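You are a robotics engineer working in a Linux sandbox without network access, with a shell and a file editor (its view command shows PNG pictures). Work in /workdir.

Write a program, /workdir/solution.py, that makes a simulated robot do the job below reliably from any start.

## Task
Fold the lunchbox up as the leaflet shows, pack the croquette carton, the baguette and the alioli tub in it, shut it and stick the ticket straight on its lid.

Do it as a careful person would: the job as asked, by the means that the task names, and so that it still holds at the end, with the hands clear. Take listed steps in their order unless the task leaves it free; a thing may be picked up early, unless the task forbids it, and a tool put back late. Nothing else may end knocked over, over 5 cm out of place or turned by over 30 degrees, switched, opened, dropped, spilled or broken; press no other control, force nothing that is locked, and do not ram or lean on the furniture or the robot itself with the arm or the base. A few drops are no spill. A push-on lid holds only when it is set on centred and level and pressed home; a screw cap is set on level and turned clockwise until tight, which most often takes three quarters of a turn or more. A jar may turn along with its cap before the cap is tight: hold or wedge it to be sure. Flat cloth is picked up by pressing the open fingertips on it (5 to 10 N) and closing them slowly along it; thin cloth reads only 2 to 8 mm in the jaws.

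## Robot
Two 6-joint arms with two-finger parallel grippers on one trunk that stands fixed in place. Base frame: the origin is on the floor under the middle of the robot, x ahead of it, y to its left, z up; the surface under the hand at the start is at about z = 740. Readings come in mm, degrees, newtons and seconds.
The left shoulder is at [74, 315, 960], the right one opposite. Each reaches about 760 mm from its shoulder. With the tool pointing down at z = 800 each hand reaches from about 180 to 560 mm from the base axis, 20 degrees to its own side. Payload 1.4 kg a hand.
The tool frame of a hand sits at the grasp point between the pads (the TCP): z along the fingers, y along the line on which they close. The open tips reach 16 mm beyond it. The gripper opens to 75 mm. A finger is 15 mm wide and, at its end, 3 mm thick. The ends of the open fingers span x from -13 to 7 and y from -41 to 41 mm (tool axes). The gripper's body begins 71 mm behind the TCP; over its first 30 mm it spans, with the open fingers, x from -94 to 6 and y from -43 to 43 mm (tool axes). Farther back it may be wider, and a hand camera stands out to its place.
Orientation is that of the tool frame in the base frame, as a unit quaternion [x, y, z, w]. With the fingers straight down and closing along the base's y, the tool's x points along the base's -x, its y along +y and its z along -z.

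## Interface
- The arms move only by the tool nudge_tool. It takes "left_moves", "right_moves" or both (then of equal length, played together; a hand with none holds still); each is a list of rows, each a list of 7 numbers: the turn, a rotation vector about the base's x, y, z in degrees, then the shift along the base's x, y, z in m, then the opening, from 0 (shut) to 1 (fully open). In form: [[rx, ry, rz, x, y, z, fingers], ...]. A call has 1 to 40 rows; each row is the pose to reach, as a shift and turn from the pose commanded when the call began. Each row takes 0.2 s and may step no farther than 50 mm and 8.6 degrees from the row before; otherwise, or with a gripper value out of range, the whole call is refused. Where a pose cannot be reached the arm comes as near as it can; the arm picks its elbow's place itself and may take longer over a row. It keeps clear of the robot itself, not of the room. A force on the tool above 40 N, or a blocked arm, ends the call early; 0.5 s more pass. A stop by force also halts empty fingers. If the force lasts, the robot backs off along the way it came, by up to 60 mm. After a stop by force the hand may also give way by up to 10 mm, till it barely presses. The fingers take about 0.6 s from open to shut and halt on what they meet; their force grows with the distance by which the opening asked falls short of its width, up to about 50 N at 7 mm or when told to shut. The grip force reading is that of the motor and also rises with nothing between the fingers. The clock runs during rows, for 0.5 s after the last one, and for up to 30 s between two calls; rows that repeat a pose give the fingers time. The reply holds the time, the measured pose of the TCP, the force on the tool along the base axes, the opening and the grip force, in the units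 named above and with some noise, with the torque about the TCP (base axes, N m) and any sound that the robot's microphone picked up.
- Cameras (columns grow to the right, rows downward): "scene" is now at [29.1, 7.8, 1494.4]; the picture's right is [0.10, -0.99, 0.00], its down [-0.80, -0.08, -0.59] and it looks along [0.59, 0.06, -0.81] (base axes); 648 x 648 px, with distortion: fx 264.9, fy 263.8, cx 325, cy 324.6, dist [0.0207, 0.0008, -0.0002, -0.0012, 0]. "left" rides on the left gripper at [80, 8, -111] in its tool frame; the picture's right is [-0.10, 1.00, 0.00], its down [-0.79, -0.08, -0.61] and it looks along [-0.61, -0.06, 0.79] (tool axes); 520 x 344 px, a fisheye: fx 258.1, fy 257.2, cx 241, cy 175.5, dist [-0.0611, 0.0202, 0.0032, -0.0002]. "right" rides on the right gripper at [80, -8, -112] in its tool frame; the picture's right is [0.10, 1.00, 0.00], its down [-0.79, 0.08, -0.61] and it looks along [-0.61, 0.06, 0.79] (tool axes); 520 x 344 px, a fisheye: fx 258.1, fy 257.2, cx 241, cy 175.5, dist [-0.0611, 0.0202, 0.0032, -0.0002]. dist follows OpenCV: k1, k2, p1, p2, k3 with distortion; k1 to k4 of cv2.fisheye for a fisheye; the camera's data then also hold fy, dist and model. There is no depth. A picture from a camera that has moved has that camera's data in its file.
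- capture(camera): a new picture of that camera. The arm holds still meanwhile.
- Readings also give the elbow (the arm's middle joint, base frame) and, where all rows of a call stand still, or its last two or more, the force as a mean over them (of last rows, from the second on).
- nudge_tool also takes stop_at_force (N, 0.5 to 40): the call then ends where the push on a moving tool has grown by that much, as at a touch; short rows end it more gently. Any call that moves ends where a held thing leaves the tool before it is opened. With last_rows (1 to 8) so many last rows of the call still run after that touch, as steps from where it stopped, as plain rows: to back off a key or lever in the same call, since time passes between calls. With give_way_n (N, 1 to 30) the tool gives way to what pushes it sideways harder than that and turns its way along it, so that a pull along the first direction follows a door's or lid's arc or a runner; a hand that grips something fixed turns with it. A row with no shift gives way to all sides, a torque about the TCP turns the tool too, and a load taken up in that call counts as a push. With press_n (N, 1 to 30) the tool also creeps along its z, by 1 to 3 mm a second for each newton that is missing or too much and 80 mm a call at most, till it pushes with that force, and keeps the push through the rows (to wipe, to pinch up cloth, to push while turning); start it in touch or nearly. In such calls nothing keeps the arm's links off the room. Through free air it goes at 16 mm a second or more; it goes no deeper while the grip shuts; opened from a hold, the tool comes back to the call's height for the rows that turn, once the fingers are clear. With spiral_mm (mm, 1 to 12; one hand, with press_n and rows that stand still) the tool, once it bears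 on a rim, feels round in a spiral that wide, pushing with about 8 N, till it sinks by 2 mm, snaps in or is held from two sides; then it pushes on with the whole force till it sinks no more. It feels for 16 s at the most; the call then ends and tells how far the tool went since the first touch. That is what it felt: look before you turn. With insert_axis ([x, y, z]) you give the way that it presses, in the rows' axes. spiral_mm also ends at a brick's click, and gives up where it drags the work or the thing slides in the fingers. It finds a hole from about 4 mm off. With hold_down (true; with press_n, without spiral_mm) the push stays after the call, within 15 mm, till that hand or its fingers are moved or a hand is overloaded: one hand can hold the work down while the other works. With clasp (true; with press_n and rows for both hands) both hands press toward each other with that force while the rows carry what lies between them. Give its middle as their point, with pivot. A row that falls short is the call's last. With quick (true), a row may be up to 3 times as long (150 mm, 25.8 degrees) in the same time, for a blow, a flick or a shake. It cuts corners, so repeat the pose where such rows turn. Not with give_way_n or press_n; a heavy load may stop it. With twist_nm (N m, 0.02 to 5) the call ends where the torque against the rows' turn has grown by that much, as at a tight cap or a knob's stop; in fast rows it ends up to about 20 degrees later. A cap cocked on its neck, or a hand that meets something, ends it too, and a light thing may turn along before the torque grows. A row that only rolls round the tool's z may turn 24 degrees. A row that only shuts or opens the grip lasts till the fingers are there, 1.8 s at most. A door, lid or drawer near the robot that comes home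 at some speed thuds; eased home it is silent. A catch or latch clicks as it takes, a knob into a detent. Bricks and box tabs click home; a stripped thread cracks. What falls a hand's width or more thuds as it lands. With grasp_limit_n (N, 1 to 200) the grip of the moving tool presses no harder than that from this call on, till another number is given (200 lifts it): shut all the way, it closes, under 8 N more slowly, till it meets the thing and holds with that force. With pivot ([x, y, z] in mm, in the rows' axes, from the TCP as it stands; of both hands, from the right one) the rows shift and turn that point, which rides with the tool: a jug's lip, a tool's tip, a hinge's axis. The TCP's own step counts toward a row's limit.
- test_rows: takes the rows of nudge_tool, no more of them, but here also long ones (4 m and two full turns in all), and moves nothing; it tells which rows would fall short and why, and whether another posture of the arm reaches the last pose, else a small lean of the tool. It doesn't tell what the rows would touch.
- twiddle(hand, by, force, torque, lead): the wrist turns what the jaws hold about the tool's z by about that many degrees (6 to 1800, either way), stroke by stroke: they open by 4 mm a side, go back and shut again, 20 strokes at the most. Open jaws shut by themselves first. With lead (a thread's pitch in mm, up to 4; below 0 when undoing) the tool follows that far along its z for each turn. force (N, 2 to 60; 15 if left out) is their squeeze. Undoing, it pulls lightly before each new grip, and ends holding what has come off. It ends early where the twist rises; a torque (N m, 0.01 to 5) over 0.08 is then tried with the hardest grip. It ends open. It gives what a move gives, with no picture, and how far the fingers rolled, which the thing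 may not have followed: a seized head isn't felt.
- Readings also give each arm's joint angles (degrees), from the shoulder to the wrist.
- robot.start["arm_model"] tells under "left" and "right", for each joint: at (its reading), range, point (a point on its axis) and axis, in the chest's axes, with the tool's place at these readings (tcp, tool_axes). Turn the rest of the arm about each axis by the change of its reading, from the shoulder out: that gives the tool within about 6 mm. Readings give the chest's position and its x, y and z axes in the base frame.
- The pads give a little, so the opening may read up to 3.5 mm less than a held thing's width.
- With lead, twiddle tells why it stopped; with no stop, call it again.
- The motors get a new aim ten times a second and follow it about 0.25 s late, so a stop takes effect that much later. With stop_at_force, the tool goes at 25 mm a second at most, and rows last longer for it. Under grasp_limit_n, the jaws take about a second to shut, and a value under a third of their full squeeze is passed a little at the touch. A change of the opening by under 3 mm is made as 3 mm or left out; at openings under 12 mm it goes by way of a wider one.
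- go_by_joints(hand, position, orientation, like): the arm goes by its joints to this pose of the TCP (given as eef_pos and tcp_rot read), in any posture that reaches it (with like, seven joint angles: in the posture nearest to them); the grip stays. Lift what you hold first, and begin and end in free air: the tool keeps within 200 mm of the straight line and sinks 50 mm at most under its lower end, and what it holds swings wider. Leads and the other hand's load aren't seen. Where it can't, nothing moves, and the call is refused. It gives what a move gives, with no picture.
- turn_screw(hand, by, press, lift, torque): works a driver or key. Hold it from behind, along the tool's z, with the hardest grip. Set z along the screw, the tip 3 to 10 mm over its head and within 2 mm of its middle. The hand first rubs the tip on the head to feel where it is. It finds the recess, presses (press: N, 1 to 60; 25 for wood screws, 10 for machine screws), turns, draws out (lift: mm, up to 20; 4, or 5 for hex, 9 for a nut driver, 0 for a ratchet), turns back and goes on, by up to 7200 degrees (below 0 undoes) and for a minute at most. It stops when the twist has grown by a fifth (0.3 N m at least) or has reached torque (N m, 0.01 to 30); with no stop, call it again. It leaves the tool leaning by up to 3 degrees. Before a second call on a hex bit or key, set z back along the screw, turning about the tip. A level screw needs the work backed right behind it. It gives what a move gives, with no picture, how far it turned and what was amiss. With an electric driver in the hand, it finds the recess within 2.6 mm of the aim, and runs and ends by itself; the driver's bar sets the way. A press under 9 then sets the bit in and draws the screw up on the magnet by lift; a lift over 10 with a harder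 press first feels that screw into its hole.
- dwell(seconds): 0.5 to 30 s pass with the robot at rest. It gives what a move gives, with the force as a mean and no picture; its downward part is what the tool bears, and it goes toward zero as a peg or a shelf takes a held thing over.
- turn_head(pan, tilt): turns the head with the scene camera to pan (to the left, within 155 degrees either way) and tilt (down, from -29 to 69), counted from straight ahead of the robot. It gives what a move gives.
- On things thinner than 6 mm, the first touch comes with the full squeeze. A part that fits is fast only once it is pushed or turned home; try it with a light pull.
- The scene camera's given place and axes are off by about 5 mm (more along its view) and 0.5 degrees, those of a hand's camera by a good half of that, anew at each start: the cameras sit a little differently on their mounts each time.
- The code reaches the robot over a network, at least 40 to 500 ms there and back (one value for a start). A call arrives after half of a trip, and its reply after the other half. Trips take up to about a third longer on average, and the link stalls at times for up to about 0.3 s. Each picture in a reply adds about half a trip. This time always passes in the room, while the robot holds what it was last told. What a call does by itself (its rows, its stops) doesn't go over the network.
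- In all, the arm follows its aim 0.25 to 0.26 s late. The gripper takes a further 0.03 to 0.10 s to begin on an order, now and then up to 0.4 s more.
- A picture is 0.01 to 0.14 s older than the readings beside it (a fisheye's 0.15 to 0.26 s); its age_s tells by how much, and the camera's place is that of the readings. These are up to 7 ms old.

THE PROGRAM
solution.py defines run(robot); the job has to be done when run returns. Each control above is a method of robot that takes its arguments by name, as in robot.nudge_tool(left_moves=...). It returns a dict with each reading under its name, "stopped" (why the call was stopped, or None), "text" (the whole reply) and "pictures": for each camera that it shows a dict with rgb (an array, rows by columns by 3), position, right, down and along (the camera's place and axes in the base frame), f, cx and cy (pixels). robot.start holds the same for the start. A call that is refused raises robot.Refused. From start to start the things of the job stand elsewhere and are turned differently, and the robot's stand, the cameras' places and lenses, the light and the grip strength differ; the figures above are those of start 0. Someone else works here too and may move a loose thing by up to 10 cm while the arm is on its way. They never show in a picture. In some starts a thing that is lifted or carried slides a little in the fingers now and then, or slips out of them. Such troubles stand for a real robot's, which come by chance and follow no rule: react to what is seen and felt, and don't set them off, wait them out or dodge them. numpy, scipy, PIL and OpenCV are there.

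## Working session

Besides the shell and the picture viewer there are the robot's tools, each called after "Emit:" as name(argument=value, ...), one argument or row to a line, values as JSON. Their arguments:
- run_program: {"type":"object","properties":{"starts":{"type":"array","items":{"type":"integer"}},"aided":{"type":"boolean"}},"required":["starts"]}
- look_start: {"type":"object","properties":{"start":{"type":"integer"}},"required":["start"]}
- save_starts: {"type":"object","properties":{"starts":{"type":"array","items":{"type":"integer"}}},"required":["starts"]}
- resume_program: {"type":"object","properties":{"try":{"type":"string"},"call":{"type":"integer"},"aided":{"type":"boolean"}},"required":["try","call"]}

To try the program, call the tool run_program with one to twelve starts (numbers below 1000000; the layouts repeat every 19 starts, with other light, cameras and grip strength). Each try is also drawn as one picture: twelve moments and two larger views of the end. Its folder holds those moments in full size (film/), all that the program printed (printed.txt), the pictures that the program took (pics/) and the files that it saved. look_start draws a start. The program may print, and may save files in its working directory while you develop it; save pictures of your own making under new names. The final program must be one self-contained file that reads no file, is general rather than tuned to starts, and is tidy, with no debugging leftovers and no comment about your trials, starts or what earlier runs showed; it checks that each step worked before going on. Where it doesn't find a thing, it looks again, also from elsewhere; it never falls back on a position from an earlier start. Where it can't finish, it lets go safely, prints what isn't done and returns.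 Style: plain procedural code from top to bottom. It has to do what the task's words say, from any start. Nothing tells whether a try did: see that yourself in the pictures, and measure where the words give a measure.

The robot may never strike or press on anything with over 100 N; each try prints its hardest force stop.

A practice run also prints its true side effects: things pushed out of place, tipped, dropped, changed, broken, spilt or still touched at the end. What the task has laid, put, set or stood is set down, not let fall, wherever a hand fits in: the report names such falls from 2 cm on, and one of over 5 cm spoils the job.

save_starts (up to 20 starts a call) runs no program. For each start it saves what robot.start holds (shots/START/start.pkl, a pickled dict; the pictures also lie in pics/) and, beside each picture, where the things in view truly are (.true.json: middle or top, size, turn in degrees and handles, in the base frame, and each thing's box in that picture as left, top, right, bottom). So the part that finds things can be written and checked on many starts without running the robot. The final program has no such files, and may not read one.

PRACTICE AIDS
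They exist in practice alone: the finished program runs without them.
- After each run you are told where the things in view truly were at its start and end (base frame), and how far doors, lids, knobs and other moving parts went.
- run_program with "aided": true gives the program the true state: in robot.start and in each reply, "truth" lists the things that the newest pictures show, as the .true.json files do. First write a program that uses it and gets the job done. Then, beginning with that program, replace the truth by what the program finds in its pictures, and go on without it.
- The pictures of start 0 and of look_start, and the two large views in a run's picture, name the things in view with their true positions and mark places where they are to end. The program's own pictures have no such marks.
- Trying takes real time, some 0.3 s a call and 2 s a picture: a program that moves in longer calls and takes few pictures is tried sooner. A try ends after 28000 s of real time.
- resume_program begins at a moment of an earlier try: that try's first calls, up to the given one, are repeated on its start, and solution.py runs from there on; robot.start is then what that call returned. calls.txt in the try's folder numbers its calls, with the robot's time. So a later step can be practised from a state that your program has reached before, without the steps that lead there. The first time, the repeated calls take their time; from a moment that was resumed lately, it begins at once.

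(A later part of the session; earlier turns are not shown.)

```bash
cd /workdir && cat src/c_sight.py
```

```text
# ---------------------------------------------------------------- seeing

def project(view, points, pose=None):
    p, R = pose or view["pose"]
    x, y, z = ((points - p) @ R).T
    k = view["dist"]
    if view["model"] == "fisheye":
        r = np.hypot(x, y) + 1e-9
        angle = np.arctan2(r, z)
        scale = angle * np.polyval([*k[::-1], 1], angle ** 2) / r
        x, y = x * scale, y * scale
    else:
        x, y = x / np.maximum(z, 1), y / np.maximum(z, 1)
        r2 = x * x + y * y
        scale = np.polyval([k[4], k[1], k[0], 1], np.minimum(r2, 4)) + 2 * k[2] * y + 2 * k[3] * x
        x, y = x * scale + k[3] * r2, y * scale + k[2] * r2
    return np.c_[view["f"] * x + view["cx"], view["fy"] * y + view["cy"]]


def camera_pose(view, calibration=None):
    camera = view["camera"]
    c = S[camera]["calibration"] if calibration is None else calibration
    if camera == "scene":
        return view["position"] + view["axes"] @ c[3:], view["axes"] @ rot(c[:3])
    (p, R), (shift, turn) = true_chain(camera, view["q"], c)[:2], S[camera]["mount"]
    return p + R @ (shift - TIP + c[9:12]), R @ rot(c[6:9]) @ turn


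def block(low, high, count=4):
    return np.stack(np.meshgrid(*np.linspace(low, high, count).T), -1).reshape(-1, 3)


def hand_shapes(gap):
    """Clouds of points in the tool's frame for the two fingers, their rail, the wrist, the camera's stalk and the camera."""
    half, rail = gap / 2, max(45, gap / 2 + 18)
    finger = np.concatenate([block((max(z - 19, -80), half, z), (7, half + min(8 - 0.3 * z, 24), z), 2) for z in np.linspace(-70, 16, 7)])
    return [finger, finger * [1, -1, 1], block((-96, -rail, -100), (7, rail, -69)), block((-76, -32, -240), (-12, 32, -85)),
            block((-10, -10, -132), (75, 10, -108)), block((70, -26, -136), (106, 26, -100))]


def robot_parts(camera):
    """Clouds of points whose hulls cover the robot."""
    parts = []
    for hand in HANDS:
        p, R, joints, _ = true_chain(hand, S[hand]["q"])
        parts += [(shape - TIP) @ R.T + p for shape in hand_shapes(gap_of(hand))[:3 if hand == camera else 6]]
        if hand != camera:
            parts += [np.concatenate([block(q - 42, q + 42, 2) for q in np.linspace(joints[i], joints[i + 1], 5)]) for i in (1, 2, 3)]
    return parts + [block((-100, y, 850), (160, y + 100, 868)) for y in range(-500, 500, 100)]


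def snap(camera):
    """A picture, with its camera's pose, how light and how card-coloured it is, and what the robot hides."""
    view = dict(S["robot"].capture(camera=camera)["pictures"][camera], camera=camera, q=S[camera].get("q"))
    view["axes"] = camera_axes(view)
    view["pose"] = eye, axes = camera_pose(view)
    red, green, blue = np.log(cv2.GaussianBlur(view["rgb"].astype(np.float32), (0, 0), 0.7) + 3).transpose(2, 0, 1)
    hidden = cv2.morphologyEx(np.uint8(view["rgb"].max(2) < 20), cv2.MORPH_OPEN, np.ones((5, 5)))
    for part in robot_parts(camera):
        part = part[unit(part - eye) @ axes[:, 2] > 0.2]
        if len(part) > 2:
            cv2.fillConvexPoly(hidden, cv2.convexHull(np.int32(project(view, part).round())), 1)
    view.update(light=green, tone=green - blue - 0.45 * (red - green), hidden=cv2.dilate(hidden, np.ones((9, 9) if camera in HANDS else (3, 3))))
    return view


def sample(image, pixels, outside=0.0):
    return map_coordinates(image, [pixels[..., 1], pixels[..., 0]], order=int(image.dtype != np.uint8), cval=outside)


def plan_view(view, key, low, high, height, step):
    """The picture laid on a level plane, its rows along x and its columns along y, and where it is clear."""
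    x, y = np.meshgrid(np.arange(low[0], high[0], step), np.arange(low[1], high[1], step), indexing="ij")
    pixels = project(view, np.c_[x.ravel(), y.ravel(), np.full(x.size, TABLE + height)]).reshape(*x.shape, 2)
    return sample(view[key], pixels), 1 - sample(view["hidden"], pixels, 1).astype(np.float32)


def find_steps(view, key, pixels, normals, reach, least, either=False):
    """For each pixel, how far along its normal the picture falls off, and whether it does so clearly."""
    offsets = np.arange(-reach - 3, reach + 3.1, 0.5)
    line = pixels[:, None] + offsets[:, None] * normals[:, None]
    beside = (normals[:, ::-1] * [1, -1])[:, None]
    profile = sum(sample(view[key], line + k * beside) for k in (-1, 0, 1)) / 3
    clear = sample(view["hidden"], line, 1) == 0
    fall = (profile[:, :-6] - profile[:, 6:]) * (clear[:, :-6] & clear[:, 6:])
    fall, offsets = np.abs(fall) if either else fall, offsets[3:-3]
    best = np.argmax((np.minimum(fall, 2 * least + 0.2 * fall) * np.exp(-0.35 * (offsets / reach) ** 2))[:, 3:-3], 1) + 3
    near = np.take_along_axis(fall, best[:, None] + np.arange(-3, 4), 1)
    weights = np.maximum(near - 0.6 * near[:, 3:4], 0) + 1e-9
    shown = clear[:, clear.shape[1] // 2]
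    return offsets[best] + 0.5 * weights @ np.arange(-3, 4) / weights.sum(1), (near[:, 3] > least) & shown, shown


def picture_normals(view, points, tangents, outward, pose=None):
    pixels = project(view, points, pose)
    normals = unit(project(view, points + tangents, pose) - pixels)[:, ::-1] * [1, -1]
    return pixels, normals * np.sign(((project(view, points + outward, pose) - pixels) * normals).sum(1))[:, None]


def match_box(view, pose, frames, reach):
    """Pairs the rims that stand out against the background with the steps in colour near them."""
    points = box_rims(frames)
    outward = np.concatenate([o @ R.T for (_, o), (R, _) in zip(RIMS, frames)])
    faces = np.concatenate([np.tile(R[:, 2], (len(o), 1)) for (_, o), (R, _) in zip(RIMS, frames)])
    tangents = cross(faces, outward)
    away = unit(cross(unit(points - pose[0]), tangents))
    away *= np.sign((away * outward).sum(1))[:, None]
    thickness = 1.5 * faces * np.clip(5 * (faces * away).sum(1), -1, 1)[:, None]
    free = (points - pose[0]) @ pose[1][:, 2] > 30
    for beyond in (2.5, 7):
        free &= first_hit(frames, pose[0], points + beyond * away - pose[0])[1] < 0
    index = np.flatnonzero(free)
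    pixels, normals = picture_normals(view, (points + thickness)[index], tangents[index], away[index], pose)
    offsets, found, shown = find_steps(view, "tone", pixels, normals, reach, 0.045)
    return dict(index=index[found], thickness=thickness[index[found]], normals=normals[found],
                pixels=(pixels + (offsets[:, None] + 0.25) * normals)[found], shown=shown.sum())


def box_errors(view, pose, points, match):
    return ((project(view, points[match["index"]] + match["thickness"], pose) - match["pixels"]) * match["normals"]).sum(1)


def improve(errors, x, spread, scale):
    """Two robust least-squares steps for unknowns x that are thought to lie within spread of zero."""
    for _ in range(2):
        e = errors(x)
        J = np.array([(errors(x + d) - e) / 0.01 for d in 0.01 * np.eye(len(x))])
        weighted = J * 0.15 / (scale ** 2 + e ** 2)
        x = x - np.linalg.solve(weighted @ J.T + np.diag(spread ** -2.0), weighted @ e + x / spread ** 2)
    return x


def search_box(view, yaws):
    """The place on the whole table where the box, folded as it is thought to be, fits the card's colour best."""
    low, step = vec(-150, -650), 5
    tone, clear = plan_view(view, "tone", low, (1100, 650), 0, step)
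    tone = np.minimum(tone, 0.36) * clear
    cells = np.stack(np.meshgrid(np.arange(-220, 380, step), np.arange(-300, 300, step), 0, indexing="ij"), -1)[:, :, 0]
    rays = (cells + above(S["box"], 0) - view["pose"][0]).reshape(-1, 3)
    best = (0, S["box"])
    for yaw in yaws:
        frames = panel_frames(vec(*S["box"][:2], yaw), S["folds"])
        inside = np.float32(first_hit(frames, view["pose"][0], rays)[1] >= 0).reshape(cells.shape[:2])
        score = 0
        for sign, band in ((1, inside - cv2.erode(inside, np.ones((15, 15)))), (-1, cv2.dilate(inside, np.ones((9, 9))) - inside)):
            count = cv2.matchTemplate(clear, band, cv2.TM_CCORR)
            score = score + sign * cv2.matchTemplate(tone, band, cv2.TM_CCORR) / (count + 1) - (count < 0.5 * band.sum())
        if score.max() > best[0]:
            best = (score.max(), vec(*(low - cells[0, 0, :2] + step * np.array(np.unravel_index(score.argmax(), score.shape))), yaw))
    return best[1]


def calibrate_scene():
    """Finds the flat blank, and by its outline how the scene camera sits."""
    park(*HANDS)
    S["box"] = vec(350, 0, 0)
    view = snap("scene")
    box, x = search_box(view, range(-48, 49, 3)), np.zeros(9)

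    def errors(x):
        return box_errors(view, camera_pose(view, x[3:]), box_rims(panel_frames(box + x[:3], {})), match)

    for reach in (6, 4, 2, 2):
        match = match_box(view, camera_pose(view, x[3:]), panel_frames(box + x[:3], {}), reach)
        x = improve(errors, x, vec(50, 50, 10, 0.4, 0.4, 0.4, 3, 3, 8), max(0.5, reach / 6))
    S["box"], S["scene"]["calibration"] = box + x[:3], x[3:]
    require((np.abs(errors(x)) < 1).sum() > max(100, 0.6 * match["shown"]), "the flat lunchbox was not found")
    S["found"] = True


# Places from which a hand looks at the blank: ahead, to its own side, height, turn, swing and tilt.
TOUR = [(-30, 200, 200, 20, 20, 0), (-30, 120, 190, 0, 5, 0), (-40, 0, 110, 0, 0, 0), (10, -30, 130, 0, 30, 12), (0, 60, 120, -40, 15, 0),
        (70, 90, 110, 0, 0, -20), (-20, 100, 130, 0, 40, 0), (-40, 70, 100, 90, 0, 0), (-20, 10, 130, 90, 0, 55), (-40, 50, 130, 90, 25, -25),
        (20, 110, 150, 90, 42, 0), (130, 260, 170, 80, 10, 45), (60, 340, 170, 70, 30, 0), (-60, 280, 160, 50, 10, 0)]


def fit_arm(hand, views):
    frames, x = panel_frames(S["box"], {}), np.zeros(18)
    points = box_rims(frames)

    def errors(x):
        return np.concatenate([box_errors(v, camera_pose(v, USUAL_CALIBRATION + x), points, m) for v, m in zip(views, matches)])

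    for reach in (40, 30, 20, 12, 6, 3, 3):
        matches = [match_box(v, camera_pose(v, USUAL_CALIBRATION + x), frames, reach) for v in views]
        x = improve(errors, x, CALIBRATION_SPREAD, max(0.7, reach / 6))
    probe("arm", x.round(1), (np.abs(errors(x)) < 1).sum(), sum(m["shown"] for m in matches))
    require((np.abs(errors(x)) < 1).sum() > 0.5 * sum(m["shown"] for m in matches), "its pictures do not fit the flat lunchbox")
    S[hand].update(calibration=USUAL_CALIBRATION + x, calibrated=True)


def calibrate_arm(hand):
    """Has the hand look at the flat blank from many places, to learn where its fingertips and camera really are."""
    s, box, views = SIDE[hand], S["box"], []
    centre = vec(np.clip(box[0], 355, 400), np.clip(box[1], -50, 50), TABLE)
    for ahead, aside, height, turn, swing, tilt in TOUR:
        go(hand, way(centre + vec(ahead, s * aside, height), attitude(180 - s * turn, swing, s * tilt), speed=250), way(rows=3))
        views.append(snap(hand))
    calibrate_scene()
    require(norm(S["box"] - box) < 2.5, "the lunchbox was moved meanwhile")
    fit_arm(hand, views)
```

```bash
cd /workdir && cat src/d_tray.py
```

```text
# ---------------------------------------------------------------- folding the tray
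# A crease springs back by almost half, so ears are folded right over, and walls are held until the sides lock them.

WALL_SPRING = 0.006


def land(hand, p, R, gap, height=110):
    go(hand, hover(hand, p + height * UP, R, gap), way(p + 12 * UP, R, speed=120))
    settle(hand)
    go(hand, way(p, speed=15))


def anchor(hand, u, v, swing, tilt, press):
    """Holds the lunchbox down with the fingertips."""
    R, place = held(180, swing, tilt), (u, v, 3.7 + 4 * sin(swing))
    go(hand, hover(hand, at(*place) + 100 * UP, R, 10), squeeze=200)
    look()
    go(hand, way(at(*place) + 12 * UP, R, speed=120), way(at(*place), speed=20), way(force=-press * UP, rows=3))
    probe("anchored", hand)


def hold_base(hand):
    if S["anchor"] != hand:
        if S["anchor"]:
            stand_by(OTHER[hand])
        anchor(hand, 20, SIDE[hand] * 55, 10, -SIDE[hand] * 8, 14)
        S["anchor"] = hand


def stand_by(hand, swing=10):
    if S["anchor"] == hand:
        S["anchor"] = None
    if goal_pose(hand)[0][2] < TABLE + 100:
        lift(hand)
    go(hand, hover(hand, at(-30, SIDE[hand] * 180, 165), held(180, swing)))


def grip_card(hand):
    go(hand, way(gap=0, rows=5), squeeze=200)
    probe("gripped", hand)
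    require(0.9 < gap_of(hand) < 7, "the " + hand + " hand missed the card")


def slide_box(x):
    """Slides the lunchbox under a fingertip of each hand until it lies square, so far ahead."""
    def over(hand, height, force=(0, 0, 0), **options):
        return dict(hover(hand, at(*spots[hand], height), held(180, swing, -SIDE[hand] * 6), 0), force=vec(*force), **options)

    goal = vec(x, 0, 0) + S["station"]
    for _ in range(4):
        if np.all(np.abs(S["box"] - goal) < (10, 16, 5)):
            return
        flat = max(fold("left back ear"), fold("right back ear")) < 30
        u = np.clip(350 - S["box"][0], -5, 150) if flat else -15
        swing = 0 if fold("back") < 10 else 14 if fold("back") < 50 else 25
        spots = {hand: (u, SIDE[hand] * (76 if flat else 68)) for hand in HANDS}
        move({hand: [over(hand, 120)] for hand in HANDS}, 200)
        look()
        move({hand: [over(hand, 14, speed=120), over(hand, 3, speed=15), over(hand, 3, -6 * UP, rows=3)] for hand in HANDS})
        spots = {hand: in_box(tip_pose(hand)[0])[:2] for hand in HANDS}
        start, pulls = S["box"], {}
        ways = {hand: [] for hand in HANDS}
        for k in (0.25, 0.5, 0.75, 1):
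            S["box"] = start + (goal - start) * k
            for hand in HANDS:
                pulls[hand] = 1.8 * unit(over(hand, 3)["p"] - tip_pose(hand)[0])
                ways[hand].append(over(hand, 3, pulls[hand] - 6 * UP, speed=50))
        for _ in range(3):
            move({hand: w + w[-1:] for hand, w in ways.items()})
            for hand in HANDS:
                pulls[hand] = pulls[hand] + np.clip(0.15 * (goal_pose(hand)[0] - tip_pose(hand)[0]), -2, 2) * (1, 1, 0)
                ways[hand] = [over(hand, 3, pulls[hand] - 6 * UP)]
        probe("slid", *HANDS)
        move({hand: [over(hand, 3, -5 * UP, rows=2), over(hand, 18, speed=50), over(hand, 130)] for hand in HANDS})
        look()
    require(np.all(np.abs(S["box"] - goal) < (15, 25, 7)), "the lunchbox would not slide into place")


def find_edge(hand, w, force):
    """Lands beside a flat flap and slides the fingertip along the table against its edge."""
    inward = along(0, -SIDE[hand], 0)
    land(hand, w["p"] - 10 * inward, w["R"], 75)
    push = force * inward - 2 * UP
    brace(OTHER[hand], goal_pose(OTHER[hand])[0], -0.3 * force * inward - (24 + S[OTHER[hand]]["force"][2]) * UP)
    go(hand, way(force=-3 * UP, rows=2), way(w["p"], force=push, speed=20), way(force=push, rows=2))
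    probe("edge", hand)


def get_under_edge(hand, w):
    """Lets the flap that was lifted by its edge spring back, and takes the fingertip down beside it again."""
    outward = along(0, SIDE[hand], 0)
    p = w["p"] + 14 * outward
    go(hand, way(goal_pose(hand)[0] + 12 * UP + 10 * outward), way(p + 50 * UP, w["R"]), way(p + 8 * UP, speed=80), way(p, speed=20))


def fingertip(hand, u, out, height, push=0.0, press=0.0, gap=75, lean=6, swing=0, finger=1, **options):
    """A way for the outer (1) or inner (-1) fingertip, so far out on the hand's own side of the box."""
    s = SIDE[hand]
    R, lever = held(180, swing, -s * lean), finger * s * gap / 2
    return way(at(u, s * out, height) - lever * R[:, 1], R, gap, along(0, -s * push, -press), lever=lever, **options)


def fold_back_ear(hand):
    def on_ear(angle, radius, push=0.0, below=0.0, speed=35, **options):
        S["folds"][hand + " back ear"] = angle
        off = 3.0 * (angle > 80)
        height = radius * sin(angle) - 2 * off * min(0, cos(angle)) - below
        return fingertip(hand, 88, 99.8 + radius * cos(angle) + off * sin(angle), height, push, speed=speed, **options)

    slide_box(325)
    go(hand, hover(hand, at(0, SIDE[hand] * 190, 150), held(180), 75))
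    anchor(OTHER[hand], 85, -SIDE[hand] * 63, 0, SIDE[hand] * 8, 18)
    if fold(hand + " back ear") < 12:
        find_edge(hand, on_ear(0, 54.7), 7)
        go(hand, *[on_ear(angle, 56.7, push, speed=100) for angle, push in ((10, 7), (25, 7), (40, 6.5), (52, 5.5))])
        probe("lifted", hand)
    get_under_edge(hand, on_ear(17, 57, below=14))
    go(hand, *[on_ear(angle, 57, push, 14) for angle, push in ((19, 2), (26, 4), (38, 3.5), (50, 2.5), (65, 1.5), (80, 1))])
    probe("up", hand)
    go(hand, on_ear(100, 42, 0.5, gap=60, lean=12), on_ear(125, 40, 0.5, press=0.5, gap=40, lean=20),
       on_ear(150, 40, 0.5, press=2, gap=30, lean=26), on_ear(175, 40, press=7, gap=25, lean=28))
    probe("flat", hand)
    go(hand, on_ear(140, 40, gap=30, lean=24), way(on_ear(103, 90, gap=40, lean=15)["p"], speed=100))
    S["folds"][hand + " back ear"] = 92
    lift(OTHER[hand])
    look()


def on_back_ear(hand, angle, press=0.0, moment=0.0, **options):
    """A way for the hand that holds its back ear, with the back wall at that angle."""
    S["folds"]["back"] = angle
    p = at(61.5 + 33 * cos(angle) - 30 * sin(angle), SIDE[hand] * 99.3, 1.5 + 33 * sin(angle) + 30 * cos(angle))
    return way(p, held(180, angle - S[hand]["lag"]), None, -press * UP, along(0, -moment, 0), **options)


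def grip_back_ear(hand, lag):
    S[hand]["lag"] = lag
    w = on_back_ear(hand, fold("back"), speed=60)
    go(hand, hover(hand, w["p"] - 90 * w["R"][:, 2], w["R"], 45), way(w["p"] - 40 * w["R"][:, 2], w["R"]))
    settle(hand)
    go(hand, w)
    grip_card(hand)


def spring(angle):
    """The moment with which a wall's crease resists while it is first folded that far."""
    return WALL_SPRING * (angle - max(0.36 * angle, 0.55 * (angle - 8)))


def raise_back_wall(hand, top, press=3.0):
    angles = np.linspace(fold("back"), top, 2 + int(abs(top - fold("back")) / 8))[1:]
    go(hand, *[on_back_ear(hand, angle, press, spring(angle), speed=70) for angle in angles])
    probe("raised", hand)


def leave_back_ear(hand):
    go(hand, way(gap=30, rows=3), way(goal_pose(hand)[0] + along(-20, 0, 45)), hover(hand, at(-35, SIDE[hand] * 150, 170), held(180, 25)))


def crease_back_wall():
    slide_box(325)
    stand_by("left", 25)
    grip_back_ear("right", 4)
    raise_back_wall("right", 58)
    grip_back_ear("left", 36)
    S["box"] = vec(400, 0, 0) + S["station"]
    move({hand: [on_back_ear(hand, 58, 2, 0.1, speed=70)] for hand in HANDS})
    probe("carried", "left")
    leave_back_ear("right")
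    raise_back_wall("left", 90)
    go("left", *[on_back_ear("left", angle, 2, WALL_SPRING * (angle - 40), speed=70) for angle in range(82, 37, -11)])
    leave_back_ear("left")
    look()


def pinch_front_wall(top, swing, height):
    """One left fingertip stands by the crease, the other presses on the wall's edge, and the hand tips over the first."""
    rest = fold("front")
    inset, flat = 7 + 63 * (1 - cos(rest)), rest < 5
    foot = at(inset - 61.5, 84, 3)

    def standing(tilt, width, gap=None, **options):
        turn = swing * max(0, tilt - 10) / (top - 10)
        R = held(90, turn, -tilt)
        return way(foot - width / 2 * R[:, 1] + 4 * sin(turn) * UP, R, gap, -20 * UP, lever=width / 2, **options)

    start = -1.5 if flat else 0.5
    w = standing(start, 75, rows=4)
    land("left", w["p"], w["R"], 75, height)
    go("left", w)
    go("left", standing(start, 70, 0, rows=6), squeeze=12 if flat else 8)
    probe("pinched", "left")
    require(gap_of("left") > 50, "the fingers missed the front wall's edge")
    width, (p, R) = gap_of("left") + 2, tip_pose("left")
    foot[:2] += 0.7 * (p + width / 2 * R[:, 1] - foot)[:2]
    tilts = [tilt for tilt in (-0.5, 0.5, 1.5, 3, 5, 7.5, *np.arange(11, top, 4.5), top) if flat or tilt >= 5]
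    for low, high, squeeze in ((-5, 13, 12 if flat else 8), (13, 25, 8), (25, 90, 6)):
        ways = [standing(tilt, width - inset * (1 - cos(tilt + rest + 8) / cos(rest + 8))) for tilt in tilts if low < tilt <= high]
        if ways:
            go("left", *ways, squeeze=squeeze)
    probe("tipped", "left")


def end_pinch():
    relax("left")
    go("left", way(tip_pose("left")[0] + 3 * UP, gap=75, rows=3), squeeze=200)
    return tip_pose("left")[0]


def on_front_wall(angle, lean, press=0.0, moment=0.0, push=0.0, **options):
    S["folds"]["front"] = angle
    p = at(-61.5 - 42 * cos(angle), -46, 1.5 + 42 * sin(angle))
    return way(p, held(270, 30, lean), None, along(push, 0, -press), along(0, moment, 0), **options)


def crease_front_wall():
    if not np.all(np.abs(S["box"] - S["station"] - (400, 0, 0)) < (20, 25, 7)):
        slide_box(398)
    stand_by("right")
    for count in range(4):
        if fold("front") > 15:
            break
        pinch_front_wall(*((24, 0) if fold("front") < 5 else (38, 10)), 45 if count else 110)
        go("left", way(end_pinch() + along(-3, 0, 27), held(90, 5, 15), speed=80))
        S["folds"]["front"] = 8 if fold("front") < 5 else 22
        look()
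    pinch_front_wall(38, 24, 45 if count else 110)
    require(gap_of("left") > 30, "the front wall slipped out of the fingers")
    w = on_front_wall(63, -26, speed=60)
    go("right", way(w["p"] + 90 * UP, w["R"], 75), way(w["p"] + 35 * UP))
    settle("right")
    go("right", w)
    grip_card("right")
    p = end_pinch()
    go("left", way(p + along(-3, 20, 27), held(90, 30, 33), speed=80), way(p + along(0, 80, 87), held(100, 25, 15)))
    stand_by("left")
    S["box"] = vec(368, 0, 0) + S["station"]
    go("right", on_front_wall(75, -15, 2, 0.2, -1, speed=50))
    probe("carried", "right")
    hold_base("left")
    ways = []
    for angle in (90, 105, 120, 132, 139):
        press = spring(angle) / 0.09 + max(0, angle - 100) / 5
        ways.append(on_front_wall(angle, angle - 90, press, spring(angle) + 0.042 * press * cos(angle), speed=60))
    go("right", *ways)
    probe("stroke", "right")
    go("right", *[on_front_wall(angle, angle - 90, 1, WALL_SPRING * (angle - 79), speed=60) for angle in (120, 100, 79)])
    go("right", way(gap=30, rows=3), way(goal_pose("right")[0] + along(-12, -10, 70), speed=100))
    look()


def fold_front_ear(hand):
    s = SIDE[hand]
    R = held(180 - 80 * s, 10)

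    def on_ear(angle, radius, gap, behind=20):
        S["folds"][hand + " front ear"] = max(0, angle)
        wall = -61.5 - 60 * cos(fold("front")) * np.interp(angle, (10, 120), (1, 0.2))
        p = at(wall + radius * sin(angle) - 8 * cos(angle) - gap / 2, s * (99.8 + radius * cos(angle) + behind), 45)
        return way(p, R, gap, 1.5 * along(cos(angle), -s * sin(angle), 0), speed=45)

    hold_base(OTHER[hand])
    p = on_ear(-25, 30, 0)["p"]
    go(hand, hover(hand, p + 70 * UP, R, 0), way(p + 25 * UP, R))
    settle(hand)
    go(hand, way(p, speed=60), on_ear(10, 30, 0), on_ear(35, 30, 22), on_ear(60, 30, 40),
       on_ear(90, 30, 48, 17), on_ear(120, 30, 48, 12), on_ear(140, 38, 44, 6))
    probe("swept", hand)
    p = at(-60, s * 72, 45)
    go(hand, way(p + along(6, 0, 0), gap=26, rows=2), way(p, gap=0, rows=5), squeeze=25)
    probe("clamped", hand)
    S["folds"][hand + " front ear"] = 88
    go(hand, way(p + along(8, 0, 0), gap=38, rows=3), way(p + along(10, s * 10, 35), speed=80),
       way(p + along(10, s * 60, 70), held(180 - 50 * s, 10)), squeeze=200)
    look()


def on_side(hand, outer, curl, length, push=0.0, press=0.0, u=0, below=0.0, speed=45, **options):
    """A way for a fingertip so far along the inner wall, which is curled by so much against the outer wall."""
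    S["folds"].update({hand + " outer": outer, hand + " top": curl / 2, hand + " inner": curl / 2})
    lengths, angles = vec(63.1, 6.8, length, 1.5), outer + vec(0, curl / 2, curl, curl - 90)
    return fingertip(hand, u, 103.2 + lengths @ cos(angles), 1.5 + lengths @ sin(angles) - below, push, press, speed=speed, **options)


def crease_side(hand):
    def on_wall(*place, **options):
        return on_side(hand, *place, u=-4, **options)

    hold_base(OTHER[hand])
    go(hand, hover(hand, at(-4, SIDE[hand] * 210, 140), held(180), 75))
    if fold(hand + " outer") + curl_of(hand) < 14:
        find_edge(hand, on_wall(0, 0, 59.2), 9)
        go(hand, *[on_wall(2, curl, 60, push, speed=70) for curl, push in ((10, 9), (22, 9.5), (34, 9.5), (46, 9.5), (56, 8.5))])
        probe("lifted", hand)
        brace(OTHER[hand], at(0, 0, 0))
    get_under_edge(hand, on_wall(0, 17, 61.2, below=15))
    go(hand, *[on_wall(outer, curl, 61.2, push, below=15, lean=lean) for outer, curl, push, lean in (
        (0, 20, 2, 6), (1, 30, 3.5, 8), (5, 42, 3.5, 12), (12, 48, 3.5, 16), (22, 50, 3, 16), (35, 50, 3, 12), (50, 46, 2.5, 6))])
    probe("up", hand)
    go(hand, on_wall(64, 44, 45, 2), on_wall(76, 44, 42, 2))
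    probe("up", hand)
    go(hand, on_wall(55, 30, 50, speed=100), on_wall(38, 20, 61, speed=100), way(on_wall(38, 20, 61)["p"] + along(0, SIDE[hand] * 10, 50)))
    look()


def hold_walls():
    """The right hand stands the back wall up; the left palm presses the front ear down, and its fingers clamp both left ears."""
    def on_front_ear(angle, press=0.0, height=0.0, **options):
        S["folds"]["front"] = angle
        R, wall = held(180, 51), turned(S["box"][2]) @ rot([0, angle - 90, 0])
        palm, force = R @ (PALM - TIP), wall @ vec(0.2 * press, 0, -press)
        return way(at(-61.5, 99.8, 1.5 + height) + wall @ vec(18, 0, 60) - palm, R, None, force, cross(palm, force) / 1000, **options)

    stand_by("right", 30)
    stand_by("left", 30)
    look()
    if fold("back") < 30:
        grip_back_ear("right", fold("back") - 8)
        raise_back_wall("right", 55)
        leave_back_ear("right")
        S["folds"]["back"] = 36
        look()
    grip_back_ear("right", 36)
    raise_back_wall("right", 89, 6)
    rest = fold("front")
    w = on_front_ear(rest, height=10, speed=60)
    go("left", hover("left", w["p"] + along(-20, 0, 95), w["R"], 30), way(w["p"] + along(-10, 0, 55), w["R"]))
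    look()
    w = on_front_ear(rest, height=10, speed=60)
    settle("left")
    go("left", w)
    settle("left")
    go("left", on_front_ear(rest, 3, speed=15), *[on_front_ear(angle, 7, speed=12) for angle in np.linspace(rest, 90, 4)], on_front_ear(90, 7, rows=3))
    go("left", dict(on_front_ear(90, 7, rows=5), gap=0), squeeze=200)
    probe("tight", "left")
    require(0.9 < gap_of("left") < 7, "the left hand missed the ears")
    S["box"] = vec(398 + S["station"][0], 0, 0)
    move({"left": [on_front_ear(90, 1, speed=40), on_front_ear(90, 5, rows=3)], "right": [on_back_ear("right", 89, 1, speed=40)]})
    probe("carried", *HANDS)
    leave_back_ear("right")
    look()


def astride_side(hand, outer, curl, length, push, press, gap, lean=0, **options):
    return on_side(hand, outer, curl, length, push, press, 14, gap=gap, lean=lean, swing=42, finger=-1, **options)


def roll_side(hand):
    """Stands the outer wall up and rolls the inner wall over the ears."""
    outer, curl = fold(hand + " outer"), curl_of(hand)
    w = astride_side(hand, outer, curl, 26, 0, 0, 0, 18)
    p = w["p"] + along(0, SIDE[hand] * 42, 0)
    go(hand, hover(hand, p + 70 * UP, w["R"], 0), way(p, w["R"], speed=100))
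    settle(hand)
    for outer, least, *rest in ((55, 20, 28, 1, 0, 0, 18), (72, 28, 30, 1.5, 0, 0, 14), (88, 40, 32, 2, 1, 20, 8), (90, 65, 33, 1, 2, 45, 3),
                                (90, 90, 34, 0, 3, 60), (90, 115, 35, 0, 4, 54), (90, 140, 36, 0, 4, 38), (90, 150, 44, 0, 3, 36), (90, 158, 52, 0, 3, 32)):
        follow(hand, astride_side(hand, outer, max(curl, least), *rest))
        probe("roll %d" % least, hand)


def latch_side(hand):
    """Squeezes the rolled side flat and presses it down until its tabs click home."""
    w = dict(astride_side(hand, 90, 180, 50, 0, 1, 10, rows=5), gap=0)
    for _ in range(4):
        go(hand, w, way(force=-UP, rows=4), squeeze=200)
        probe("squeezed", hand)
        if gap_of(hand) < 11:
            break
        go(hand, way(gap=gap_of(hand) + 4, force=-3 * UP, rows=4))
    require(5 < gap_of(hand) < 14, "the " + hand + " side would not close")
    go(hand, way(gap=0, force=-6 * UP, rows=4), squeeze=8)
    for press in (15, 21):
        go(hand, way(force=-press * UP, torque=along(0, -0.04 * press, 0), rows=4))
        probe("pressed", hand)
    relax(hand)
    go(hand, way(gap=30, rows=3), way(w["p"] + along(-25, 0, 75)), squeeze=200)
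    look()
    p = at(-12, SIDE[hand] * 99.8, 68)
    go(hand, way(p + 20 * UP, held(180, 22), 0), way(p + 5 * UP))
    settle(hand)
    go(hand, way(p, speed=15), way(force=-12 * UP, rows=2), way(force=-28 * UP, rows=4))
    probe("tip press", hand)
    go(hand, way(rows=3), way(p + along(-15, 0, 40), held(180, 25)))
    look()


def let_go(hand, gap, *shifts):
    relax(hand)
    p = tip_pose(hand)[0]
    go(hand, way(gap=gap, rows=3), *[way(p + along(*shift), speed=100) for shift in shifts], squeeze=200)


def hold_right_side():
    p = at(-5, -99.8, 30)
    go("right", hover("right", p + along(-10, 0, 70), held(180, 30), 38), way(p, speed=60), way(gap=0, rows=4), way(force=-6 * UP, rows=2), squeeze=30)


def close_right_side():
    hold_walls()
    roll_side("right")
    latch_side("right")


def close_left_side():
    hold_right_side()
    if goal_pose("left")[0][2] < TABLE + 60:
        let_go("left", 30, (-15, 0, 40), (-25, 0, 100))
    stand_by("left", 30)
    look()
    roll_side("left")
    latch_side("left")
    let_go("right", 38, (-10, 0, 80))
    move({hand: [hover(hand, at(-60, SIDE[hand] * 200, 200), held(180, 20))] for hand in HANDS})
    look()
```

```bash
cd /workdir && cat src/e_pack.py src/f_lid.py src/g_ticket.py src/h_run.py
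```

```text
# ---------------------------------------------------------------- the food

# The squeeze that each bears, how high the fingertips take it, its place in the box, and the hand's lean there.
FOODS = {"baguette": dict(squeeze=3.5, height=9, place=(32, -16), lean=15),
         "croquette carton": dict(squeeze=7, height=21, place=(-17, -28), lean=-3),
         "alioli tub": dict(squeeze=7, height=30, place=(-12, 57), lean=0)}


def from_shoulder(p):
    return norm(p[:2] - S["left"]["points"][0][:2])


def others_on_table(name):
    return [other for other in FOODS if other != name and other not in S["packed"]]


def fits(name, p, R, gap):
    """Whether the left hand gets there without touching the robot, the lunchbox or other food."""
    cloud = (np.concatenate(hand_shapes(gap)) - TIP) @ R.T + p
    rims = box_rims(panel_frames(S["box"], S["folds"]))
    return (posture("left", p, R) is not None and posture("left", p - 45 * R[:, 2] + 25 * UP, R) is not None
            and np.all((cloud[:, 0] > 200) | (cloud[:, 2] > 875)) and cloud[:, 2].min() > TABLE
            and np.all(norm(rims[rims[:, 2] > TABLE + 8, None] - cloud) > 10)
            and all(distance_to(other, cloud) > 3 for other in others_on_table(name)))


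def grasp_pose(name, bottom, camera, swing, lean=0):
    R = attitude(camera, swing, lean)
    return bottom + (FOODS[name]["height"] + 4 * sin(swing)) * UP - 9 * sin(swing) * vec(cos(camera), sin(camera), 0), R


def plan_grasp(name):
    """The azimuth, swing and gap with which the left hand can take the food, or None."""
    p, yaw = above(S["things"][name], 0), S["things"][name][2]
    turns = [0, -30, 30, -60, 60, -90, 90] if name == "alioli tub" else sorted((wrapped(yaw + k - bearing("left", p)) for k in (0, 180)), key=abs)
    for gap in (75, SIZES[name][1] + 14):
        for swing in (*range(12, 55, 6), 0):
            for turn in turns:
                if fits(name, *grasp_pose(name, p, bearing("left", p) + turn, swing), gap):
                    return bearing("left", p) + turn, swing, gap
    return None


def pull_nearer(name):
    """Hooks two fingertips behind the food and draws it toward the shoulder; False if they cannot get there."""
    p, yaw = above(S["things"][name], 14), S["things"][name][2]
    camera = bearing("left", p) + (0 if name == "alioli tub" else wrapped(yaw + 90 - bearing("left", p), 180))
    pull = vec(cos(camera), sin(camera), 0)
    behind = p - (SIZES[name][1] / 2 + 32) * pull
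    swing = next((a for a in range(24, 55, 3) if fits(name, behind, attitude(camera, a), 45)), None)
    if swing is None or from_shoulder(p) < 520:
        return False
    R = attitude(camera, swing)
    go("left", *travel("left", above(behind + 50 * pull, 130), R, 45), hover("left", behind + 45 * UP, R, speed=100), squeeze=200)
    spot(name)
    settle("left")
    go("left", way(behind, R, speed=40))
    settle("left")
    probe("behind", "left")
    goal = behind + (from_shoulder(p) - 475) * vec(cos(bearing("left", p)), sin(bearing("left", p)), 0)
    R = attitude(camera, 24)
    go("left", *[hover("left", p, R, speed=45) for p in np.linspace(behind, goal, 5)[1:]])
    probe("pulled", "left")
    go("left", hover("left", goal - 8 * pull + 30 * UP, R, speed=60), hover("left", above(goal, 130), R))
    return True


def shut_gently(name):
    for _ in range(7):
        before = gap_of("left")
        go("left", way(gap=0, rows=4), squeeze=FOODS[name]["squeeze"])
        if before - gap_of("left") < 1:
            return


def holds(name):
    return gap_of("left") > 0.55 * SIZES[name][1]


def pick(name, may_clear=True):
    """Takes the food up in the left hand and tells the hand's swing."""
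    for _ in range(4):
        find_things()
        plan = plan_grasp(name)
        if plan:
            break
        if not pull_nearer(name):
            require(may_clear and others_on_table(name), "the " + name + " is out of reach")
            set_aside(min(others_on_table(name), key=lambda other: distance_to(other, above(S["things"][name], 0))), False)
    require(plan, "the " + name + " is out of reach")
    camera, swing, gap = plan
    p, R = grasp_pose(name, above(S["things"][name], 0), camera, swing)
    go("left", *travel("left", above(p - 60 * R[:, 2], 140), R, gap), way(p - 45 * R[:, 2] + 30 * UP, R), squeeze=200)
    yaw = S["things"][name][2]
    spot(name)
    p, R = grasp_pose(name, above(S["things"][name], 0), camera + wrapped(S["things"][name][2] - yaw, 180), swing)
    for back, speed in ((35, 60), (18, 40), (0, 30)):
        go("left", way(p - back * R[:, 2], R, speed=speed))
        settle("left")
    shut_gently(name)
    probe("gripped", "left")
    require(holds(name), "the fingers missed the " + name)
    S["held"] = (name, swing)
    go("left", way(p + 25 * UP, speed=40), hover("left", p + 55 * UP - 25 * R[:, 2] * (1, 1, 0), R, speed=80))
    probe("lifted", "left")
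    return swing


def carry(p, R):
    go("left", *travel("left", p, R, speed=130))
    require(holds(S["held"][0]), "the " + S["held"][0] + " slipped out of the fingers")


def set_down(p, R):
    settle("left")
    probe("above", "left")
    follow("left", way(p + UP, R, 0, speed=30), limit=2, stride=18)
    probe("down", "left")
    S["held"] = None
    go("left", way(gap=gap_of("left") + 6, rows=3), squeeze=200)
    go("left", way(p - 25 * R[:, 2], speed=30), way(p - 75 * R[:, 2], speed=80), way(above(p - 75 * R[:, 2], 130)))
    probe("left", "left")


def footprint():
    """The rims of the blank all along its way from where it lies to where it is folded."""
    boxes = [*np.linspace(S["box"], vec(325, 0, 0) + S["station"], 12), *np.linspace(vec(325, 0, 0), vec(405, 0, 0), 4) + S["station"]]
    return np.concatenate([box_rims(panel_frames(box, {"back": 35 * (k > 12)})) for k, box in enumerate(boxes)])


def put_on_table():
    """Sets the held food down on a free place near the left arm."""
    name, swing = S["held"]
    rims = box_rims(panel_frames(S["box"], S["folds"])) if fold("left outer") > 70 else footprint()
    best = (-1, None)
    for y in range(240, 461, 20):
        for x in range(500, 319, -30):
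            outline = block(-SIZES[name] / 2, SIZES[name] / 2, 9) + vec(x, y, TABLE + 20)
            S["things"][name] = vec(x, y, 0)
            room = min([35, distance_to(name, rims)] + [distance_to(other, outline) for other in others_on_table(name)])
            if room > best[0] and fits(name, *grasp_pose(name, vec(x, y, TABLE), 180, swing), 75):
                best = (room, vec(x, y, 0))
    require(best[0] > 0, "there is no room for the " + name)
    S["things"][name] = best[1]
    p, R = grasp_pose(name, above(best[1], 0), 180, swing)
    carry(above(p, goal_pose("left")[0][2] - TABLE), R)
    set_down(p, R)


def set_aside(name, may_clear=True):
    pick(name, may_clear)
    put_on_table()


def in_the_way():
    rims = footprint()
    return sorted((name for name in FOODS if distance_to(name, rims) < 28), key=lambda name: from_shoulder(S["things"][name]))


def clear_table():
    """Chooses where to fold, clear of the robot and the feeder, and moves the food that lies there."""
    find_things()
    offsets = [(true_chain(hand, q)[0] - chain(hand, q)[0])[0] for hand in HANDS for q in [posture(hand, vec(350, 0, 760), attitude(180))]]
    for y in range(0, 41, 10):
        S["station"] = vec(max(offsets[0] - 2, offsets[1] - 10, -5), y, 0)
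        if distance_to("feeder", box_rims(panel_frames(vec(400, 0, 0) + S["station"], {}))) > 40:
            break
    probe("station", S["station"], offsets)
    for name in in_the_way():
        if name in in_the_way():
            set_aside(name)
    find_things()


def pack(name):
    swing = pick(name)
    if swing > 30:
        put_on_table()
        swing = pick(name)
    go("left", hover("left", above(goal_pose("left")[0], 100), speed=100))
    carry(at(-15, 215, 110), held(90, swing))
    look()
    p, R = grasp_pose(name, at(*FOODS[name]["place"], 3), S["box"][2] + 90, swing, FOODS[name]["lean"])
    carry(above(p, 110), R)
    go("left", way(p + 68 * UP, speed=80))
    set_down(p, R)
    S["packed"].append(name)
    go("left", way(at(-20, 200, 150)))


# ---------------------------------------------------------------- the lid

def lid_lean():
    """How far the lid leans forward from upright."""
    return fold("back") + fold("lid") - 90


def beside_lid(hand, out, forward, gap, **options):
    """A way for a hand that comes from the side, with its front fingertip so far ahead of the lid."""
    height, swing = {"left": (110, 74), "right": (132, 56)}[hand]
    u = 62 - (height - 64.5) * sin(lid_lean()) - forward + gap / 2
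    return way(at(u, SIDE[hand] * out, height), held(180 - 90 * SIDE[hand], swing), gap, **options)


def come_beside_lid(hand, w):
    if norm(goal_pose(hand)[0] - w["p"]) > 75:
        go(hand, *travel(hand, w["p"] + 40 * UP, held(180 - 90 * SIDE[hand], 35), w["gap"]), squeeze=200)
    go(hand, w)


def clamp_lid():
    come_beside_lid("left", beside_lid("left", 175, 20, 40))
    look()
    go("left", beside_lid("left", 165, 20, 40))
    settle("left")
    go("left", beside_lid("left", 79, 20, 40, speed=70))
    settle("left")
    grip_card("left")


def leave_lid(hand):
    relax(hand)
    out = abs(in_box(tip_pose(hand)[0])[1])
    go(hand, beside_lid(hand, out, 18, 30, rows=2), beside_lid(hand, out, 64, 75, rows=4))
    probe("opened", hand)
    go(hand, beside_lid(hand, 110, 64, 75, speed=60), beside_lid(hand, 175, 50, 75, speed=100))


def fold_wing(hand, top=154):
    def on_wing(angle, radius, gap, push):
        S["folds"][hand + " wing"] = angle
        return beside_lid(hand, 91.7 + radius * cos(angle) + 2 * sin(angle), radius * sin(angle) - 2 * cos(angle), gap,
                          force=-push * along(cos(angle), SIDE[hand] * sin(angle), 0), lever=-SIDE[hand] * gap / 2, speed=45)

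    come_beside_lid(hand, beside_lid(hand, 175, -22, 0))
    go(hand, beside_lid(hand, 122, -22, 0, speed=80))
    settle(hand)
    for place in ((0, 30, 0, 0.5), (25, 31, 0, 2), (50, 32, 18, 2.5), (75, 33, 44, 2.5), (100, 34, 46, 2.5), (125, 35, 38, 2.5), (top, 36, 36 * sin(top) + 3.5, 1.2)):
        follow(hand, on_wing(*place), braced=True, limit=2.5)
        probe("wing %d" % place[0], hand)
    brace(OTHER[hand], at(0, 0, 0))
    S["folds"][hand + " wing"] = 82
    leave_lid(hand)
    look()


def on_tuck(knee, angle, radius, gap=0.0, lean=None, push=0.0, press=0.0, moment=0.0, rows=1):
    """A way for the right hand's upper fingertip on the outside of the tuck flap, whose crease is at u = knee."""
    S["folds"]["tuck"] = angle
    lean = angle if lean is None else lean
    p = at(knee - radius * sin(angle) - gap / 2 * cos(lean), 10, 184.5 + radius * cos(angle) - gap / 2 * sin(lean))
    force = along(-push * cos(angle), 0, -push * sin(angle) - press)
    return way(p, held(270, 42, -lean), gap, force, along(0, -moment, 0), -gap / 2, 60, rows)


def crease_tuck():
    """Folds the tuck flap while the left hand holds the lid, and ends with the flap in the right hand."""
    p, R = tip_pose("left")
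    p, normal = in_box(p), R[:, 1] @ turned(S["box"][2])
    knee = p[0] - normal[1:] @ (vec(10, 184.5) - p[1:]) / normal[0]
    w = on_tuck(knee, 0, 17)
    go("right", way(at(45, -190, 215), held(270, 45), 45), way(w["p"] + along(0, -100, 20), w["R"]), way(w["p"], speed=80))
    settle("right")
    grip_card("right")
    brace("left", w["p"], torque=along(0, 0.15, 0))
    go("right", *[on_tuck(knee, angle, 17, moment=0.27) for angle in (15, 40, 62, 80)])
    probe("rolled", "right")
    brace("left", w["p"])
    go("right", on_tuck(knee, 45, 20, 0, 50), on_tuck(knee, 40, 30, 30, 60), on_tuck(knee, 45, 41, 30, 70))
    for angle, push in ((70, 3.5), (95, 6), (115, 6), (135, 6), (150, 6)):
        follow("right", on_tuck(knee, angle, 41, 30, 76, push), limit=2.5, braced=True)
        probe("push %d" % angle, "right")
    brace("left", w["p"])
    go("right", on_tuck(knee, 125, 41, 30, 76, 2), on_tuck(knee, 95, 41, 36, 76), on_tuck(knee, 85, 24, 40, 77),
       on_tuck(knee, 79, 22, rows=4), on_tuck(knee, 79, 22, press=9, rows=2))
    probe("handle", "right")


def crease_lid_flaps():
    clamp_lid()
    fold_wing("right")
    crease_tuck()
    leave_lid("left")
    fold_wing("left")
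    relax("right")
    p = tip_pose("right")[0] - 8 * UP
    go("right", way(p, held(270, 42, -72), 41, rows=4), way(p + along(-55, -30, 0), held(270, 42, -66), speed=80))
    S["folds"]["tuck"] = 85
    look()


def on_knee(lean, press, clear=0.0, speed=50, rows=1):
    """A way for the back of the right hand's lower finger on the crease between lid and tuck flap."""
    S["folds"]["lid"] = lean
    p = at(80 - 121 * sin(lean), 0, 63.5 + 120 * cos(lean) + clear + np.interp(lean, (73, 90), (0, 5)))
    return way(p, held(270, 42, -52), 0, along(-0.44 * press * max(0, 1 - lean / 25), 0, -press), speed=speed, rows=rows)


def crease_lid():
    start = lid_lean()
    w = on_knee(start, 0, 25, 120)
    go("right", *travel("right", above(at(-30, -40, 0), 245), w["R"], 0, 100), w, on_knee(start, 0, 8))
    settle("right")
    go("right", on_knee(start, 0, speed=20), on_knee(start, 5, rows=2))
    for lean, press in ((12, 5), (25, 4.5), (40, 4), (60, 3), (81, 3.5)):
        if lean > start:
            follow("right", on_knee(lean, press), limit=2, stride=20)
            probe("lid %d" % lean, "right")
    go("right", on_knee(60, 0.5), on_knee(45, 0, 20))
    look()


def astride_knee(lean, tuck, radius=42.0, gap=None, tilt=None):
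    """A way for the right hand with one fingertip on the tuck flap and the other on the lid."""
    S["folds"].update(lid=lean, tuck=tuck)
    knee = vec(62 - 120 * sin(lean), -5, 64.5 + 120 * cos(lean))
    on_lid, on_flap = (vec(cos(angle), 0, sin(angle)) for angle in (lean, lean + tuck))
    tip = knee + radius * vec(-sin(lean + tuck), 0, cos(lean + tuck)) + 1.5 * on_flap
    tilt = max(0, lean + tuck / 2 - 90) if tilt is None else tilt
    gap = gap or (1.5 + (knee - tip) @ on_lid) / cos(lean - tilt)
    force = -max(0, lean - 45) / 10 * on_lid - max(0, tuck - 88) / 12 * on_flap
    return way(at(*tip + gap / 2 * vec(cos(tilt), 0, sin(tilt))), held(270, 18, -tilt), gap, along(*force), speed=50)


def on_lid(lean, press, rows=1):
    """A way for the right hand's back fingertip on the outside of the lid."""
    S["folds"].update(lid=lean, tuck=90)
    p = at(62 - 95 * sin(lean) + 2 * cos(lean) - 33 * cos(20), -5, 64.5 + 95 * cos(lean) + 2 * sin(lean) - 33 * sin(20))
    return way(p, held(270, 15, -20), 66, -press * UP, lever=-33, speed=45, rows=rows)


def shut_lid():
    start = lid_lean()
    w = astride_knee(start, 80, gap=70, tilt=start - 32)
    go("right", *travel("right", w["p"] + along(-15, 0, 50), w["R"], 70, 120), way(w["p"] + along(-8, 0, 25)))
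    settle("right")
    go("right", w)
    probe("astride", "right")
    for place in ((start + 2, 100), (max(start + 3, 54), 112), (59, 113), (64, 112, 38), (70, 106, 31)):
        follow("right", astride_knee(*place), limit=2)
        probe("lid %d" % place[0], "right")
    for lean in (73, 81, 89):
        follow("right", on_lid(lean, 3), limit=3)
        probe("lid %d" % lean, "right")
    go("right", on_lid(90, 8), on_lid(90, 8, 3), on_lid(90, 15), on_lid(90, 15, 3))
    probe("pressed", "right")
    go("right", way(rows=3), way(goal_pose("right")[0] + 25 * UP, speed=40), way(at(0, -60, 230), held(250, 35)))
    look()


# ---------------------------------------------------------------- the ticket

def at_ticket_end(back=0.0, height=0.0, lean=57, **options):
    """A way for the right hand to the end of the ticket that stands out from the feeder."""
    yaw = S["things"]["ticket"][2]
    R = attitude(yaw + 90, -22, lean)
    return way(above(S["things"]["ticket"], 75 + height) + turned(yaw) @ vec(-26, 0, 0) - back * R[:, 2], R, **options)


def take_ticket():
    find_things()
    w = at_ticket_end(30, 90, 25)
    go("right", *travel("right", w["p"], w["R"], 44), at_ticket_end(35, 20, 50), squeeze=200)
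    spot("ticket")
    for w in (at_ticket_end(25, 0, 52, speed=80), at_ticket_end(speed=40)):
        go("right", w)
        settle("right")
    go("right", way(gap=0, rows=5))
    probe("gripped", "right")
    go("right", at_ticket_end(0, 20, speed=30), at_ticket_end(-5, 38, speed=30), at_ticket_end(-5, 80, speed=30))
    probe("peeled", "right")


def dab(u, press):
    p = at(u, -20, 66.5)
    go("left", way(p + 22 * UP, held(90, 30), 18, speed=80), way(p + 5 * UP, speed=50), way(p, speed=20),
       way(force=-press * UP, rows=3), way(force=-press * UP, rows=3))
    probe("dab", "left")


def end_dab():
    go("left", way(rows=2), way(goal_pose("left")[0] + 20 * UP, speed=40))


def stick_ticket():
    take_ticket()
    go("left", *travel("left", at(5, 120, 190), held(100, 50), 75), squeeze=200)
    go("right", way(at(-15, -20, 160), held(90, -22, 57), speed=120))
    look()
    for height, u in ((130, -18), (112, -18), (100, -18), (90, -20), (80, -22), (73, -23)):
        go("right", way(at(u, -20, height), held(90, -22, 57), speed=30))
        settle("right")
        probe("lower", "right")
    go("left", way(at(22, 10, 130), held(90, 30), 22))
    dab(22, 5)
    go("right", way(goal_pose("right")[0] + along(2, 0, 6), gap=15, rows=3), way(at(-32, -20, 79), speed=25), way(at(-50, -30, 79), speed=25))
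    probe("back", "right")
    go("right", way(at(-45, -170, 150), held(130, -10, 30)))
    for u in (2, -18, -24):
        end_dab()
        dab(u, 6)
    end_dab()
    go("left", way(at(0, 30, 130)))
    look()
    S["stuck"] = True


# ---------------------------------------------------------------- the job

def latched(hand):
    return fold(hand + " outer") > 80 and curl_of(hand) > 165


# What is to be done, the step that does it with its argument, and how to tell that it is done.
STEPS = [("find the lunchbox", calibrate_scene, (), lambda: "found" in S),
         *[("calibrate the " + hand + " arm", calibrate_arm, (hand,), lambda hand: "calibrated" in S[hand]) for hand in HANDS],
         ("make room", clear_table, (), lambda: "station" in S and not in_the_way()),
         *[("fold the " + hand + " back ear", fold_back_ear, (hand,), lambda hand: fold(hand + " back ear") > 78) for hand in HANDS],
         ("crease the back wall", crease_back_wall, (), lambda: fold("back") > 26),
         ("crease the front wall", crease_front_wall, (), lambda: fold("front") > 66),
         *[("fold the " + hand + " front ear", fold_front_ear, (hand,), lambda hand: fold(hand + " front ear") > 75) for hand in HANDS[::-1]],
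         *[("crease the " + hand + " side", crease_side, (hand,), lambda hand: fold(hand + " outer") > 22) for hand in HANDS],
         ("close the right side", close_right_side, (), lambda: latched("right")),
         ("close the left side", close_left_side, (), lambda: latched("left")),
         *[("pack the " + name, pack, (name,), lambda name: name in S["packed"]) for name in FOODS],
         ("fold the lid's flaps", crease_lid_flaps, (), lambda: min(fold("left wing"), fold("right wing"), fold("tuck")) > 62),
         ("crease the lid", crease_lid, (), lambda: lid_lean() > 33),
         ("shut the lid", shut_lid, (), lambda: lid_lean() > 84),
         ("stick the ticket on", stick_ticket, (), lambda: "stuck" in S)]


def withdraw():
    """Sets down what is held, lets go and takes both hands clear."""
    S.update(braced={}, anchor=None)
    for hand in HANDS:
        relax(hand)
    if S["held"] and holds(S["held"][0]):
        lift("left", 110)
        put_on_table()
    S["held"] = None
    for hand in sorted(HANDS, key=lambda hand: -tip_pose(hand)[0][2]):
        go(hand, way(tip_pose(hand)[0] + 2 * UP, gap=min(75, gap_of(hand) + 25), rows=3), squeeze=200)
        lift(hand, max(130, tip_pose(hand)[0][2] - TABLE + 30))
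    park(*HANDS)


def perform(task, step, arguments, done):
    """Tries a step up to four times, each time after a new look at everything, and tells whether it is done."""
    for attempt in range(4):
        try:
            if attempt:
                withdraw()
                survey()
            if not done(*arguments):
                step(*arguments)
            if done(*arguments):
                return True
            print(task + ": it did not take")
        except (Trouble, S["robot"].Refused) as trouble:
            print(task + ":", trouble)
    return False


def run(robot):
    setup(robot)
    for number, step in enumerate(STEPS):
        if not perform(*step):
            print("Not done:", ", ".join(task for task, *_ in STEPS[number:]))
            break
    try:
        withdraw()
    except (Trouble, robot.Refused) as trouble:
        print("The hands could not be taken clear:", trouble)
```

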